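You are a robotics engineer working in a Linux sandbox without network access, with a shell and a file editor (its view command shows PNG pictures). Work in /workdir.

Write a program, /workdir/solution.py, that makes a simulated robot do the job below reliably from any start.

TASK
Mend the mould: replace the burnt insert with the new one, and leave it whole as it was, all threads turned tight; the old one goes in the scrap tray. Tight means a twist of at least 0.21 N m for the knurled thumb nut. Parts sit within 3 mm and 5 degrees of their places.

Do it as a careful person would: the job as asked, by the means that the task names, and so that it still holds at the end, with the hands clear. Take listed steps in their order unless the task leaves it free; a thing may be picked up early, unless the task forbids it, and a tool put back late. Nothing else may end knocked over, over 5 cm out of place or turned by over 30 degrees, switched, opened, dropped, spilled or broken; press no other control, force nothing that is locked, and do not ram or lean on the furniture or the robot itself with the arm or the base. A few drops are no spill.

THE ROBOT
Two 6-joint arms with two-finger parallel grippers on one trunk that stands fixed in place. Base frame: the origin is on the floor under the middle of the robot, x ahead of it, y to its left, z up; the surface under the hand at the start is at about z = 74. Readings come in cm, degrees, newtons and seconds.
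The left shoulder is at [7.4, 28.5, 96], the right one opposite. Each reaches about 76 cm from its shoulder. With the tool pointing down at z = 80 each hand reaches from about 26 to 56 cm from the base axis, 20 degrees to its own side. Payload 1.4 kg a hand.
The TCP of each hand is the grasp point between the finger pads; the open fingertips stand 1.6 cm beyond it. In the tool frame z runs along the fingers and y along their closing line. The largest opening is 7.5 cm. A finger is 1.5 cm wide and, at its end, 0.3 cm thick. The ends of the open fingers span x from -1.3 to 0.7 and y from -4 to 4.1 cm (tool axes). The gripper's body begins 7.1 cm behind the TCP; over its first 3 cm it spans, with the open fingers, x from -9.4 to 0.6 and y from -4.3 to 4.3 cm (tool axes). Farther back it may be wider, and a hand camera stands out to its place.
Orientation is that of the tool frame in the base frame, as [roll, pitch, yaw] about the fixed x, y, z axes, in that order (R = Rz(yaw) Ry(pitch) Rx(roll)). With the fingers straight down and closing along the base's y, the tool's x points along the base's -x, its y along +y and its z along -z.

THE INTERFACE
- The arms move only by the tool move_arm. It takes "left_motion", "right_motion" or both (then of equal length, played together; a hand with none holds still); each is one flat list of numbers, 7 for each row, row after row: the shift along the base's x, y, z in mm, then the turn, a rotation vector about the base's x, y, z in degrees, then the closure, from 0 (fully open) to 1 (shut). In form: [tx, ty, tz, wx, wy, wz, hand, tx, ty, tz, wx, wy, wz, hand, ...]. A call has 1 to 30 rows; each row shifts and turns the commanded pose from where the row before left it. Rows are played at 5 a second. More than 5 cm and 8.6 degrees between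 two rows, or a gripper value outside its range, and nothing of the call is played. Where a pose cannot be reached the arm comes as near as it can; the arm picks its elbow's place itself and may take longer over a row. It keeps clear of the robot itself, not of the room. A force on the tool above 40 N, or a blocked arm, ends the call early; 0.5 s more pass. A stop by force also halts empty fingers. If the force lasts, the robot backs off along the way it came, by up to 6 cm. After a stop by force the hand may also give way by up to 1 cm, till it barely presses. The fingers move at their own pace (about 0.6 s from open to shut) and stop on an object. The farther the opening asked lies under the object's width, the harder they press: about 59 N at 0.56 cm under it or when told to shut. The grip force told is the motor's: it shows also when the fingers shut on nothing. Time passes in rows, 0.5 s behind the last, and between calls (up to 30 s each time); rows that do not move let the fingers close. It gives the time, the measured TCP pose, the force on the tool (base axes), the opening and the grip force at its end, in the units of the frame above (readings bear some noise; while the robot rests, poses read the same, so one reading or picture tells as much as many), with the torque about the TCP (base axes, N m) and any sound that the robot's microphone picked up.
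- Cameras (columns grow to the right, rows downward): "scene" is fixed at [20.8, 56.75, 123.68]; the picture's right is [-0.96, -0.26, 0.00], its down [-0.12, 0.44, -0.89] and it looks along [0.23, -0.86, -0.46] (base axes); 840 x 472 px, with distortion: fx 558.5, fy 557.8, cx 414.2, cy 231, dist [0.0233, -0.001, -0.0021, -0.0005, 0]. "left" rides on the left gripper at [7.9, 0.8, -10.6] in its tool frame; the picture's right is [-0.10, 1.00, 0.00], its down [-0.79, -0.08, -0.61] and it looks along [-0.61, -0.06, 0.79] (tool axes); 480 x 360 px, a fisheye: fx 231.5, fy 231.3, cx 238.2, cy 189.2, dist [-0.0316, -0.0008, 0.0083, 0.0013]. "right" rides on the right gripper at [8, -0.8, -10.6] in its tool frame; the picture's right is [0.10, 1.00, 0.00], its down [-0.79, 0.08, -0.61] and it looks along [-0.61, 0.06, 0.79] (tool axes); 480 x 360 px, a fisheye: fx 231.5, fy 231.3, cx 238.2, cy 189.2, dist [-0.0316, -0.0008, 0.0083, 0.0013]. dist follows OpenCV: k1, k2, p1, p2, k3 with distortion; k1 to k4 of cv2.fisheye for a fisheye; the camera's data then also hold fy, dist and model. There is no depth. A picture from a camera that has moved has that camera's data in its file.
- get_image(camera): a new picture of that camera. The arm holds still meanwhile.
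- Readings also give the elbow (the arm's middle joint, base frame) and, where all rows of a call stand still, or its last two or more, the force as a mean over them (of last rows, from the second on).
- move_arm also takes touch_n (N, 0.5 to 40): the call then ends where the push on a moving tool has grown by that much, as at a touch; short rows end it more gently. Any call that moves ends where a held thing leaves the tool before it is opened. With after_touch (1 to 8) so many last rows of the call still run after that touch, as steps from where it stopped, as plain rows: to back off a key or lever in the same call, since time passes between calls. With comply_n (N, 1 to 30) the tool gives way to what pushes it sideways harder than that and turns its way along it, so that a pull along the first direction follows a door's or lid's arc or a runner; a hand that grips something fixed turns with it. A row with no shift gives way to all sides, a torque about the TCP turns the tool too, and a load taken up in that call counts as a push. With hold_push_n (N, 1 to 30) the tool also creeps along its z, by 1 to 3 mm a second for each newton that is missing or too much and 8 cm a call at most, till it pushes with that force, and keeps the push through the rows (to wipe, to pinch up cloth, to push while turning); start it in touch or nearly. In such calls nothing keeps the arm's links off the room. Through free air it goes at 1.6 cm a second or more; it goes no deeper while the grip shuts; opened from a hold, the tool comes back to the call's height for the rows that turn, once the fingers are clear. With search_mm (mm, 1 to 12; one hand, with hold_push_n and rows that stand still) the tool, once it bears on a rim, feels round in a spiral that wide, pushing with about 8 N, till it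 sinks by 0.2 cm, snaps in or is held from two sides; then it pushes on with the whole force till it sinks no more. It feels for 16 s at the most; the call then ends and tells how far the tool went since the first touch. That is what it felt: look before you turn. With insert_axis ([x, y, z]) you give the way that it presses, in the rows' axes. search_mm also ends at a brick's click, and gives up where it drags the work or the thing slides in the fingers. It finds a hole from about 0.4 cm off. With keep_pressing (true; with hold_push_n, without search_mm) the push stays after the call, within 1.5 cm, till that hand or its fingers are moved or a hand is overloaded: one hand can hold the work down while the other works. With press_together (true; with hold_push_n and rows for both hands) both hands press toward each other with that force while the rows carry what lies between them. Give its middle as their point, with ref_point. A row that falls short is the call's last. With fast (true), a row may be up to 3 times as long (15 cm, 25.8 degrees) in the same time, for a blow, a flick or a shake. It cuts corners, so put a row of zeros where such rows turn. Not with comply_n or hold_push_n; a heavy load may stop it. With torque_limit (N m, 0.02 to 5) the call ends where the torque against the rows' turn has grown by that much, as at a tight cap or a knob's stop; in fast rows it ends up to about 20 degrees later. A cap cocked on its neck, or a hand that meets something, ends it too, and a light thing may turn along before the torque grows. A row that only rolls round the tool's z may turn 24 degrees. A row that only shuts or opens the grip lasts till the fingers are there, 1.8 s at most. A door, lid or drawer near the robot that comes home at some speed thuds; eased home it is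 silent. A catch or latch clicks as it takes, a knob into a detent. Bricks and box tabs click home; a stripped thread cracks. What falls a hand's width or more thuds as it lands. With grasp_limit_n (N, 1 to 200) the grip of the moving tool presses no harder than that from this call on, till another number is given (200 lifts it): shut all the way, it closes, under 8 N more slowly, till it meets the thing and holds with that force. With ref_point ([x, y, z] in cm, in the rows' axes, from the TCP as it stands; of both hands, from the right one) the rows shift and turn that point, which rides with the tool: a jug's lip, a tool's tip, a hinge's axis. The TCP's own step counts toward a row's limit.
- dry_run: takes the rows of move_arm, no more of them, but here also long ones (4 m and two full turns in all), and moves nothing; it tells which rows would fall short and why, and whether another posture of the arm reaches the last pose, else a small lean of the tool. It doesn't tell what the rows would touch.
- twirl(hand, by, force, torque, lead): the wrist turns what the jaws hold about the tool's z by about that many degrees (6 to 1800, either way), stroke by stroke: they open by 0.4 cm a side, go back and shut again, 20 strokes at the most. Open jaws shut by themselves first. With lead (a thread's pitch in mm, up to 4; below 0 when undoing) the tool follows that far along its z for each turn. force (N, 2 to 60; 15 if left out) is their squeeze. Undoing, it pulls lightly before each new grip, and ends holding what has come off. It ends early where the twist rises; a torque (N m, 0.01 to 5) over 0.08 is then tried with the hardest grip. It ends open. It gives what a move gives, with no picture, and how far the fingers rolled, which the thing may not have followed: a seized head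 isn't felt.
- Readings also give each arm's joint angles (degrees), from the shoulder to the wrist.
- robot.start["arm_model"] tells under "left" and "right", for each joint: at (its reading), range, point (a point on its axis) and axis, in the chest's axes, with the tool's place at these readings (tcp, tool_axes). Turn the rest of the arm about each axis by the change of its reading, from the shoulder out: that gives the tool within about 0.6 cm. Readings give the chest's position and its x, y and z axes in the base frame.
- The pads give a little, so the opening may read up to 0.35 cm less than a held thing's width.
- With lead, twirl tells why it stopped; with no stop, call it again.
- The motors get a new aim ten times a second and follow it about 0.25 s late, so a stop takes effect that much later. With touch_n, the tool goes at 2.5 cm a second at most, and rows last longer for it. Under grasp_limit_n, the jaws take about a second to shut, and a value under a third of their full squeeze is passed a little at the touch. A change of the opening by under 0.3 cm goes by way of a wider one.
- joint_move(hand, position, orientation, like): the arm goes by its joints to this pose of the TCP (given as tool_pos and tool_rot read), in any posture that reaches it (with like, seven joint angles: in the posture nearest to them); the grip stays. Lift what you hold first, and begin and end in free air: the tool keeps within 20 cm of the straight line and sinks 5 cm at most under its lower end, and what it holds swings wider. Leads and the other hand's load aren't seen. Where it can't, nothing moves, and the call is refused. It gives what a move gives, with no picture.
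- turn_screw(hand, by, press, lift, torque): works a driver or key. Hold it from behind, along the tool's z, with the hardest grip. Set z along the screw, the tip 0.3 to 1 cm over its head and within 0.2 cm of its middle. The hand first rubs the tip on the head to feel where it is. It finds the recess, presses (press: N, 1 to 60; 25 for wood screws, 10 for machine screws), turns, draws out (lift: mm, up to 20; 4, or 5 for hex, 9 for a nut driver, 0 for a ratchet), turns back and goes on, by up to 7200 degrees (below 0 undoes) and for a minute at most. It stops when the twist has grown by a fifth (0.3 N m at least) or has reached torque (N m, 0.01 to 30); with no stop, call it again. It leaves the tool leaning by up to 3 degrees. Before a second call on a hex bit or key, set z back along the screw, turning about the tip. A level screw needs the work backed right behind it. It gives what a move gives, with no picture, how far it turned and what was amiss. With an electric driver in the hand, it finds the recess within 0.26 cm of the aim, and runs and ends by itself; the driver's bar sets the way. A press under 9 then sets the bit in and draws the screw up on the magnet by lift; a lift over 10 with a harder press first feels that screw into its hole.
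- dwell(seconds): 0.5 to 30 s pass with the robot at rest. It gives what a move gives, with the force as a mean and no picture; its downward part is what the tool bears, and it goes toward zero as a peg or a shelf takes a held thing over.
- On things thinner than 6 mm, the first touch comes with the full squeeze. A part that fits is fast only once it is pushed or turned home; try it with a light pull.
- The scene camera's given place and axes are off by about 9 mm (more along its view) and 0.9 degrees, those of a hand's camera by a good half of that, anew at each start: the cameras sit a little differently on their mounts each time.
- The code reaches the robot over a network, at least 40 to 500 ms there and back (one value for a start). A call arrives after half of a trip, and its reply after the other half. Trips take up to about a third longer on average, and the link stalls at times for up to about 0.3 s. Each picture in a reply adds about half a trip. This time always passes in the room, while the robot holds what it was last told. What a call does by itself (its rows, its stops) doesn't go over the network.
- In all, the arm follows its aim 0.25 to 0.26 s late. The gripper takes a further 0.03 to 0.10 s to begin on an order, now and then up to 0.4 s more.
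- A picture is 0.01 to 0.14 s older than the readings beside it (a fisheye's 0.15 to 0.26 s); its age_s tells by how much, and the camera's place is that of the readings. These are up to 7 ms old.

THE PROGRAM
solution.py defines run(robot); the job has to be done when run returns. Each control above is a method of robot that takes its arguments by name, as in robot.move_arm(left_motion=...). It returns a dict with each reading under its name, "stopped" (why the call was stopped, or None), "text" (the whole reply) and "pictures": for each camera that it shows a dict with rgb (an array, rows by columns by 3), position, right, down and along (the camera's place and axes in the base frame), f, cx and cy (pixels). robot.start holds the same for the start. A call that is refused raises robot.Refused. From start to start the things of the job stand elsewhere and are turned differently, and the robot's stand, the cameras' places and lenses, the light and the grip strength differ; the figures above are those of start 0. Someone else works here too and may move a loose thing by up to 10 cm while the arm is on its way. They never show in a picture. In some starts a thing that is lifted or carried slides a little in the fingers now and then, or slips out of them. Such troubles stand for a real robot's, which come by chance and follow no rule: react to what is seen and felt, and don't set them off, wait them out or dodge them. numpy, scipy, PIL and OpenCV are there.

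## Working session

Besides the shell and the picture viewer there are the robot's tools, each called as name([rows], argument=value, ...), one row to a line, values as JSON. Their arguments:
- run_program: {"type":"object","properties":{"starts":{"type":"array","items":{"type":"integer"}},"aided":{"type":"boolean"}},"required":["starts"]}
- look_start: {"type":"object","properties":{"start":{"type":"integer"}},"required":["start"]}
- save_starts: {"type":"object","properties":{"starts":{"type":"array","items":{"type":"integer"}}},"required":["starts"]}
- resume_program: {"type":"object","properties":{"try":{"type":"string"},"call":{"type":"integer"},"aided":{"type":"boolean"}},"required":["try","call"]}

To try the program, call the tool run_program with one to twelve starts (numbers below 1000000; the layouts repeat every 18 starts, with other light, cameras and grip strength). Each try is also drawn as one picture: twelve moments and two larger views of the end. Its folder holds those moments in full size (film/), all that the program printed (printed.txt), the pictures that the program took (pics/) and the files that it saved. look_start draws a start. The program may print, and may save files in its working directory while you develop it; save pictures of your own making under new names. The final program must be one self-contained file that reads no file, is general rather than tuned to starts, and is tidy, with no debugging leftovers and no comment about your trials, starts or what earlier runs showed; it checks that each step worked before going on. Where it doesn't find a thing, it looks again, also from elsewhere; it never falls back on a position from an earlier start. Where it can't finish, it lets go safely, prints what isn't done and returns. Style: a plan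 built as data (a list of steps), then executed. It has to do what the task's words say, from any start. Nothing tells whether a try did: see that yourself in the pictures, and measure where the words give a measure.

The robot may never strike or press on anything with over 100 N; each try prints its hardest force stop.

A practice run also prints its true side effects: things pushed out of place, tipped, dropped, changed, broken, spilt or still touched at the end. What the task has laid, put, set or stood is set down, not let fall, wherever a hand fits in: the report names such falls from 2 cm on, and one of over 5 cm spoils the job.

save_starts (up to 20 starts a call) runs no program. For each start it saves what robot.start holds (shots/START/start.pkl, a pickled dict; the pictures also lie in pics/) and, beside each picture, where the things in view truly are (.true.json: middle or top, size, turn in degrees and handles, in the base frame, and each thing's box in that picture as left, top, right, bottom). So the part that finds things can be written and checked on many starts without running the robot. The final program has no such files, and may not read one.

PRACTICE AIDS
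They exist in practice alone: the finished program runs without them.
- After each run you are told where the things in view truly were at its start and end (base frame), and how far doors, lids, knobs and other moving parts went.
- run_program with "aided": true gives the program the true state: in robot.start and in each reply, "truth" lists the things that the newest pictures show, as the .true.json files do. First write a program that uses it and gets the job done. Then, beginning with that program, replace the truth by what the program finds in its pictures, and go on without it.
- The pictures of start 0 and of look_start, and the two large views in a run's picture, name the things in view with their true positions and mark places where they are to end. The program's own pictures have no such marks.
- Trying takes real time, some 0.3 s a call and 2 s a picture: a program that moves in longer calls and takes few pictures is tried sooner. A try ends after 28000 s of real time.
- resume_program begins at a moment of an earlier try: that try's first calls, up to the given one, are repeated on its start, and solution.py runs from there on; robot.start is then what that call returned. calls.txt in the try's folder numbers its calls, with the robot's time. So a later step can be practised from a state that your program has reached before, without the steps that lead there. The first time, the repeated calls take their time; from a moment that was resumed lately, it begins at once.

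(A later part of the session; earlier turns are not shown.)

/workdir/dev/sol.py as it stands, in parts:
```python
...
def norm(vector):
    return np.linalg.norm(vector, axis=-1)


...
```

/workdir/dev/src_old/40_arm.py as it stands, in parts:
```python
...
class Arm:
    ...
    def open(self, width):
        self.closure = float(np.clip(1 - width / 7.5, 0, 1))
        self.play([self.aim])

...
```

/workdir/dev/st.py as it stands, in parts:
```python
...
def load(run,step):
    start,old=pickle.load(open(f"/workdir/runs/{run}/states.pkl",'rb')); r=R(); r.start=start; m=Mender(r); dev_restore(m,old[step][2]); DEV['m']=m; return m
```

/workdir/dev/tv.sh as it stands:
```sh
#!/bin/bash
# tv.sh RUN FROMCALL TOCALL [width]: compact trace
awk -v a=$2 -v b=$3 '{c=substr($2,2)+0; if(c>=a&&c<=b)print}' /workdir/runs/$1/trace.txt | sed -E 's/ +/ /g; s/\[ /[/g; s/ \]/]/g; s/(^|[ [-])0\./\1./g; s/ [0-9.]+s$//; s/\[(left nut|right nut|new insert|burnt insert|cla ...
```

View /tmp/s.png

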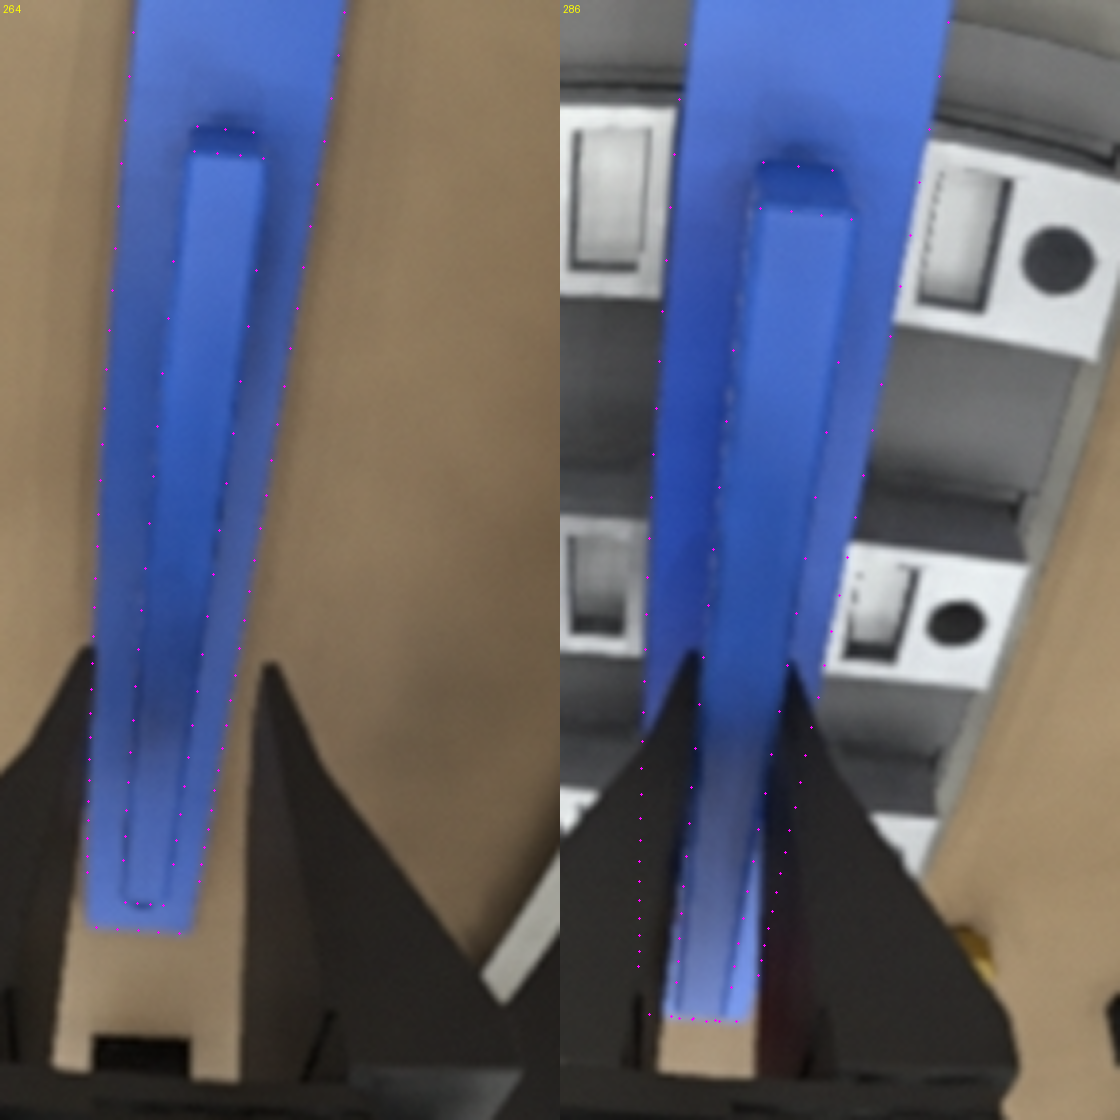

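```bash
cd /workdir/dev; ./tv.sh 013_start119 266 352 200 | grep -v "^c[0-9]* settle" | sed -E 's/look r \[[^]]*\] yaw [-0-9]+ tilt [-0-9]+ [^ ]+ \[[^]]*\]/look/' | head -90
```

```text
c266 lower -> [1.85] 1.80 off [.08 .03 1.8 .1 -.26 -.05] F [1. .1 -3.3]
c267 look hold True [-. .01 .01 -.15 -.06 -.07] [T [47.5, -11.9, 82.0] yaw -90.0 tilt 0 est-true [.09 .01 .16] lean .2]
c267 seated -> False [.09 .11 1.89 .23 -.04 .14]
c269 lower -> [.88] .61 off [-. .03 .61 .04 -.25 .2] F [.1 -.1 -3.]
c269 wiggle -> (0.45,) [-. .03 .61 .04 -.25 .2]
c270 look hold True [-.02 .01 .08 -.1 -.34 .19] [T [47.5, -12.0, 80.7] yaw -90.0 tilt 0 est-true [-.01 -.05 .01] lean .3]
c270 seated -> False [-.01 -.04 .44 .3 -.18 -.07]
c271 wiggle -> (0.7,) [-.12 .05 .05 .09 .42 .21]
c272 look hold True [-.51 .01 .18 -.11 .82 -.12] [T [47.4, -12.0, 80.4] yaw -90.0 tilt 0 est-true [.01 .54 -.19] lean .9]
c272 seated -> False [-.11 .51 -.06 -.71 .56 .27]
c273 wiggle -> (0.55,) [-. .25 -.09 .01 -.13 .16]
c274 look hold True [-.12 .02 .05 -.21 .68 -.05] [T [47.4, -12.1, 80.3] yaw -90.0 tilt 0 est-true [.01 .68 -.14] lean .7]
c274 seated -> False [-.09 .56 -.11 -.68 .02 .49]
c277 look hold True [-.01 -.01 .01 .21 -. .02] [T [47.4, -12.8, 82.6] yaw -90.0 tilt 1 est-true [.02 .76 -.16] lean .1]
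c278 lower -> [1.85] 1.80 off [.14 -. 1.8 .15 -.19 -.06] F [-3.1 -1.1 -2.9]
c279 look hold True [.59 -.03 -.29 .06 -.79 .12] [T [47.6, -12.8, 82.3] yaw -90.0 tilt 1 est-true [-.02 .11 .] lean 1.0]
c279 seated -> False [.09 -.66 2.03 .97 -.2 -.2]
c280 wiggle -> (0.45,) [-.09 -.11 1.87 .05 .09 -.04]
c281 look hold True [-.02 -. .03 .09 -.16 -.] [T [47.5, -12.4, 82.1] yaw -90.0 tilt 0 est-true [-.02 .13 -.] lean .1]
c281 seated -> False [-.02 -.27 1.83 .11 -.06 -.19]
c283 lower -> [1.01] .80 off [.07 .03 .8 .01 -.26 -.02] F [2. .9 -3.4]
c283 wiggle -> (0.7,) [.07 .03 .8 .01 -.26 -.02]
c284 look hold True [.01 .01 .01 -.11 .04 -.01] [T [47.5, -12.0, 81.0] yaw -90.0 tilt 0 est-true [.03 .07 .02] lean .3]
c284 seated -> False [.03 .06 .75 -.08 -.28 .]
c286 lower -> [-.08] -.03 off [.03 -.03 -.03 .02 -.18 -.09] F [1.1 1.5 -.5]
c286 wiggle -> (0.55,) [.03 -.03 -.03 .02 -.18 -.09]
c287 look hold True [-.57 .01 .19 -.01 .89 -.14] [T [47.5, -12.0, 80.3] yaw -90.0 tilt 0 est-true [-.04 .66 -.12] lean .8]
c287 seated -> False [-.04 .64 -.09 -.81 -.05 .32]
c291 look hold True [.56 -.03 -.19 .18 -.99 .17] [T [47.5, -12.8, 82.8] yaw -90.0 tilt 1 est-true [.03 .15 -.02] lean 1.0]
c294 look hold True [-.01 . .01 .02 -.07 .01] [T [47.5, -12.1, 82.7] yaw -90.0 tilt 0 est-true [-. .1 -.01] lean .3]
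c297 lower -> [1.85] -.04 off [.05 -.06 -.04 .08 -.1 -.12] F [.2 .3 .4]
c298 look hold True [-. .02 .01 -.21 -.02 -.11] [T [47.4, -11.9, 80.3] yaw -90.0 tilt 0 est-true [.02 .1 -.03] lean .1]
c298 seated -> True [-.09 .2 . .06 .09 -.]
c300 look
c300 measure_rise -> [. -.03 .5 -1.22 -.27 .21] clamp bar:0.84/76 [T [47.4, -11.9, 80.3] yaw -90.0 tilt 0 est-true [.02 .1 -.03] lean .1]
c300 TROUBLE the clamp bar does not sit in its place
c300 recover 
c300 route -> clamp bar right cost .2 direct True from [47.49 -12.1 82.55] yaw 91 tilt 7 to [47.5 -12.15 82.04] yaw 90 tilt 8
c300 approach clamp bar
c303 look
c305 look
c306 approach -> miss [.02 . -.03 .02 .01 -.31]
c307 clasp -> w 1.21 43.7N [T [47.4, -11.9, 80.3] yaw -90.0 tilt 0 est-true [.1 -.09 .47] lean 1.2]
c309 look hold True [.03 -.03 .07 -.12 .07 .] [T [47.4, -11.9, 83.6] yaw -90.0 tilt 0 est-true [.07 -.1 .45] lean 1.4]
c309 lift -> True [T [47.4, -11.9, 83.6] yaw -90.0 tilt 0 est-true [.07 -.1 .45] lean 1.4]
c309 seat clamp bar
c311 look hold True [. .03 .06 -.29 .04 -.06] [T [47.3, -11.8, 83.2] yaw -90.0 tilt 1 est-true [.04 -.06 .32] lean .8]
c313 look hold True [.06 -.04 -.05 .56 .78 -.18] [T [47.4, -12.0, 82.3] yaw -90.0 tilt 1 est-true [.09 -.1 .4] lean 1.0]
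c315 look hold True [-.01 .02 .04 -.28 -.09 -.02] [T [47.5, -11.9, 82.4] yaw -90.0 tilt 2 est-true [.04 -.13 .39] lean .2]
c317 lower -> [1.85] .76 off [. . .76 -.05 -.04 .17] F [1.7 2.2 -.9]
c318 look hold True [-.07 .05 .19 -.51 -.74 .01] [T [47.5, -12.0, 80.7] yaw -90.0 tilt 2 est-true [-.01 -.01 .17] lean .8]
c318 seated -> False [-.02 .01 .6 .62 .52 .17]
c320 lower -> [-.02] .20 off [-.02 -.22 .2 -.48 .02 .11] F [.4 1.2 1.5]
c320 wiggle -> (0.45,) [-.02 -.22 .2 -.48 .02 .11]
c321 look hold True [.41 -.03 -.16 .16 -.51 .11] [T [47.4, -12.1, 80.3] yaw -90.0 tilt 1 est-true [.08 -.48 .32] lean .2]
c321 seated -> False [-.01 -.58 .35 -.03 -.2 .1]
c322 wiggle -> (0.7,) [-.04 -.26 .34 -.24 .2 .05]
c323 look hold True [-.08 -. -.02 .12 .11 .01] [T [47.5, -11.9, 80.3] yaw -90.0 tilt 0 est-true [.04 -.39 .33] lean .3]
c323 seated -> False [.04 -.3 .36 -.26 .07 -.14]
c324 wiggle -> (0.55,) [.01 -.31 .35 -.16 .07 .05]
c325 look hold True [-.28 . .07 .02 .94 -.21] [T [47.4, -11.9, 80.3] yaw -90.0 tilt 0 est-true [.1 -.08 .3] lean 1.2]
c325 seated -> False [-. -.02 .33 -1.17 -.03 .16]
c329 look hold True [-.08 -.03 -.05 .4 1.19 -.14] [T [47.4, -12.0, 82.2] yaw -90.0 tilt 1 est-true [.1 .09 .34] lean 1.3]
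c331 look hold True [.02 -.01 -.01 .16 . .03] [T [47.5, -12.0, 82.2] yaw -90.0 tilt 2 est-true [.02 .02 .37] lean .3]
c332 lower -> [1.85] 1.60 off [.03 -.01 1.6 .05 -.29 .01] F [2.1 .2 -4.2]
c333 look hold True [.04 -.01 -.09 -.05 .49 -.2] [T [47.5, -12.0, 81.5] yaw -90.0 tilt 2 est-true [.04 -.02 .51] lean .5]
c333 seated -> False [.04 -.04 1.74 -.55 -.03 .37]
c335 lower -> [1.03] 1.10 off [.1 -.07 1.1 .06 -.34 .1] F [1.6 .5 -.8]
c335 wiggle -> (0.45,) [.1 -.07 1.1 .06 -.34 .1]
c336 look hold True [.11 -.03 -.04 .35 -.22 .13] [T [47.5, -12.0, 80.9] yaw -91.0 tilt 3 est-true [.08 -.17 .5] lean .9]
c336 seated -> False [.11 -.16 1.13 .27 -.82 -.02]
c337 wiggle -> (0.7,) [.05 -.24 .93 -.53 -.13 .11]
c338 look hold True [-.08 -. .02 .06 .45 -.12] [T [47.5, -12.2, 80.7] yaw -90.0 tilt 2 est-true [.09 .01 .46] lean .9]
c338 seated -> False [.09 -.22 .89 -.93 -.2 .13]
c339 wiggle -> (0.55,) [.13 -.34 .83 -.82 -.5 -.03]
c340 look hold True [.11 -.02 -.13 .17 .91 -.1] [T [47.5, -12.2, 80.7] yaw -91.0 tilt 2 est-true [.1 -.09 .54] lean 2.0]
c340 seated -> False [.12 -.35 .97 -1.82 -.73 .14]
c345 look hold True [-.06 .12 .27 -1.19 -1.75 .25] [T [47.6, -12.1, 82.1] yaw -91.0 tilt 3 est-true [.04 -.04 .29] lean 2.0]
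c347 look hold True [. -.03 -. .33 -.01 .04] [T [47.5, -12.0, 82.3] yaw -91.0 tilt 2 est-true [.02 -.06 .33] lean .6]
c348 lower -> [1.85] 1.80 off [.07 -.17 1.8 -.26 -.34 -.2] F [-2.8 -1.5 -3.6]
c349 look hold True [-.33 .01 .06 -.12 1.25 -.11] [T [47.5, -12.0, 81.8] yaw -90.0 tilt 1 est-true [.06 .33 .45] lean 1.4]
c349 seated -> False [.06 .28 1.98 -1.43 -.02 .04]
c351 lower -> [1.13] 1.08 off [.05 .04 1.08 -.11 -.23 .08] F [2.1 2.5 1.2]
c351 wiggle -> (0.45,) [.05 .04 1.08 -.11 -.23 .08]
c352 look hold True [.14 .03 .12 -.42 -1.63 .16] [T [47.4, -12.2, 81.0] yaw -90.0 tilt 3 est-true [.06 .13 .11] lean 1.4]
c352 seated -> False [-.04 -.02 .84 1.41 .2 .24]
```

```bash
cd /workdir/dev; cat > /tmp/a.py <<'E'
import pickle,glob,numpy as np
for d in sorted(glob.glob('/workdir/runs/01[1-3]*')):
    try: start,log=pickle.load(open(d+'/log.pkl','rb'))
    except Exception: continue
    last={}; held=0
    for i,(c,k,r) in enumerate(log,1):
        if 'left_width' not in r: continue
        for t in r.get('truth',[]):
            n=t['name']
            if n=='knurled thumb nut' or (n=='insert' and t['centre'][2]>77): continue
            p=np.array(t['centre']); hands=[np.array(r[s+'_tool_pos']) for s in('left','right') if r[s+'_grip_force']>3]
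            if n in last and np.linalg.norm(p-last[n][0])>1 and not any(np.linalg.norm(h-p)<6 for h in hands) and last[n][1]==0 and p[2]<77 and last[n][0][2]<77: print(d[-12:],last[n][2],i,n,last[n][0],p,[r[s+'_tool_pos'] for s in('left','right')])
            last[n]=(p,any(np.linalg.norm(h-p)<6 for h in hands),i)
print(sorted(last))
E
python3 /tmp/a.py
```

```text
Traceback (most recent call last):
  File "/tmp/a.py", line 11, in <module>
    p=np.array(t['centre']); hands=[np.array(r[s+'_tool_pos']) for s in('left','right') if r[s+'_grip_force']>3]
               ~^^^^^^^^^^
KeyError: 'centre'
```

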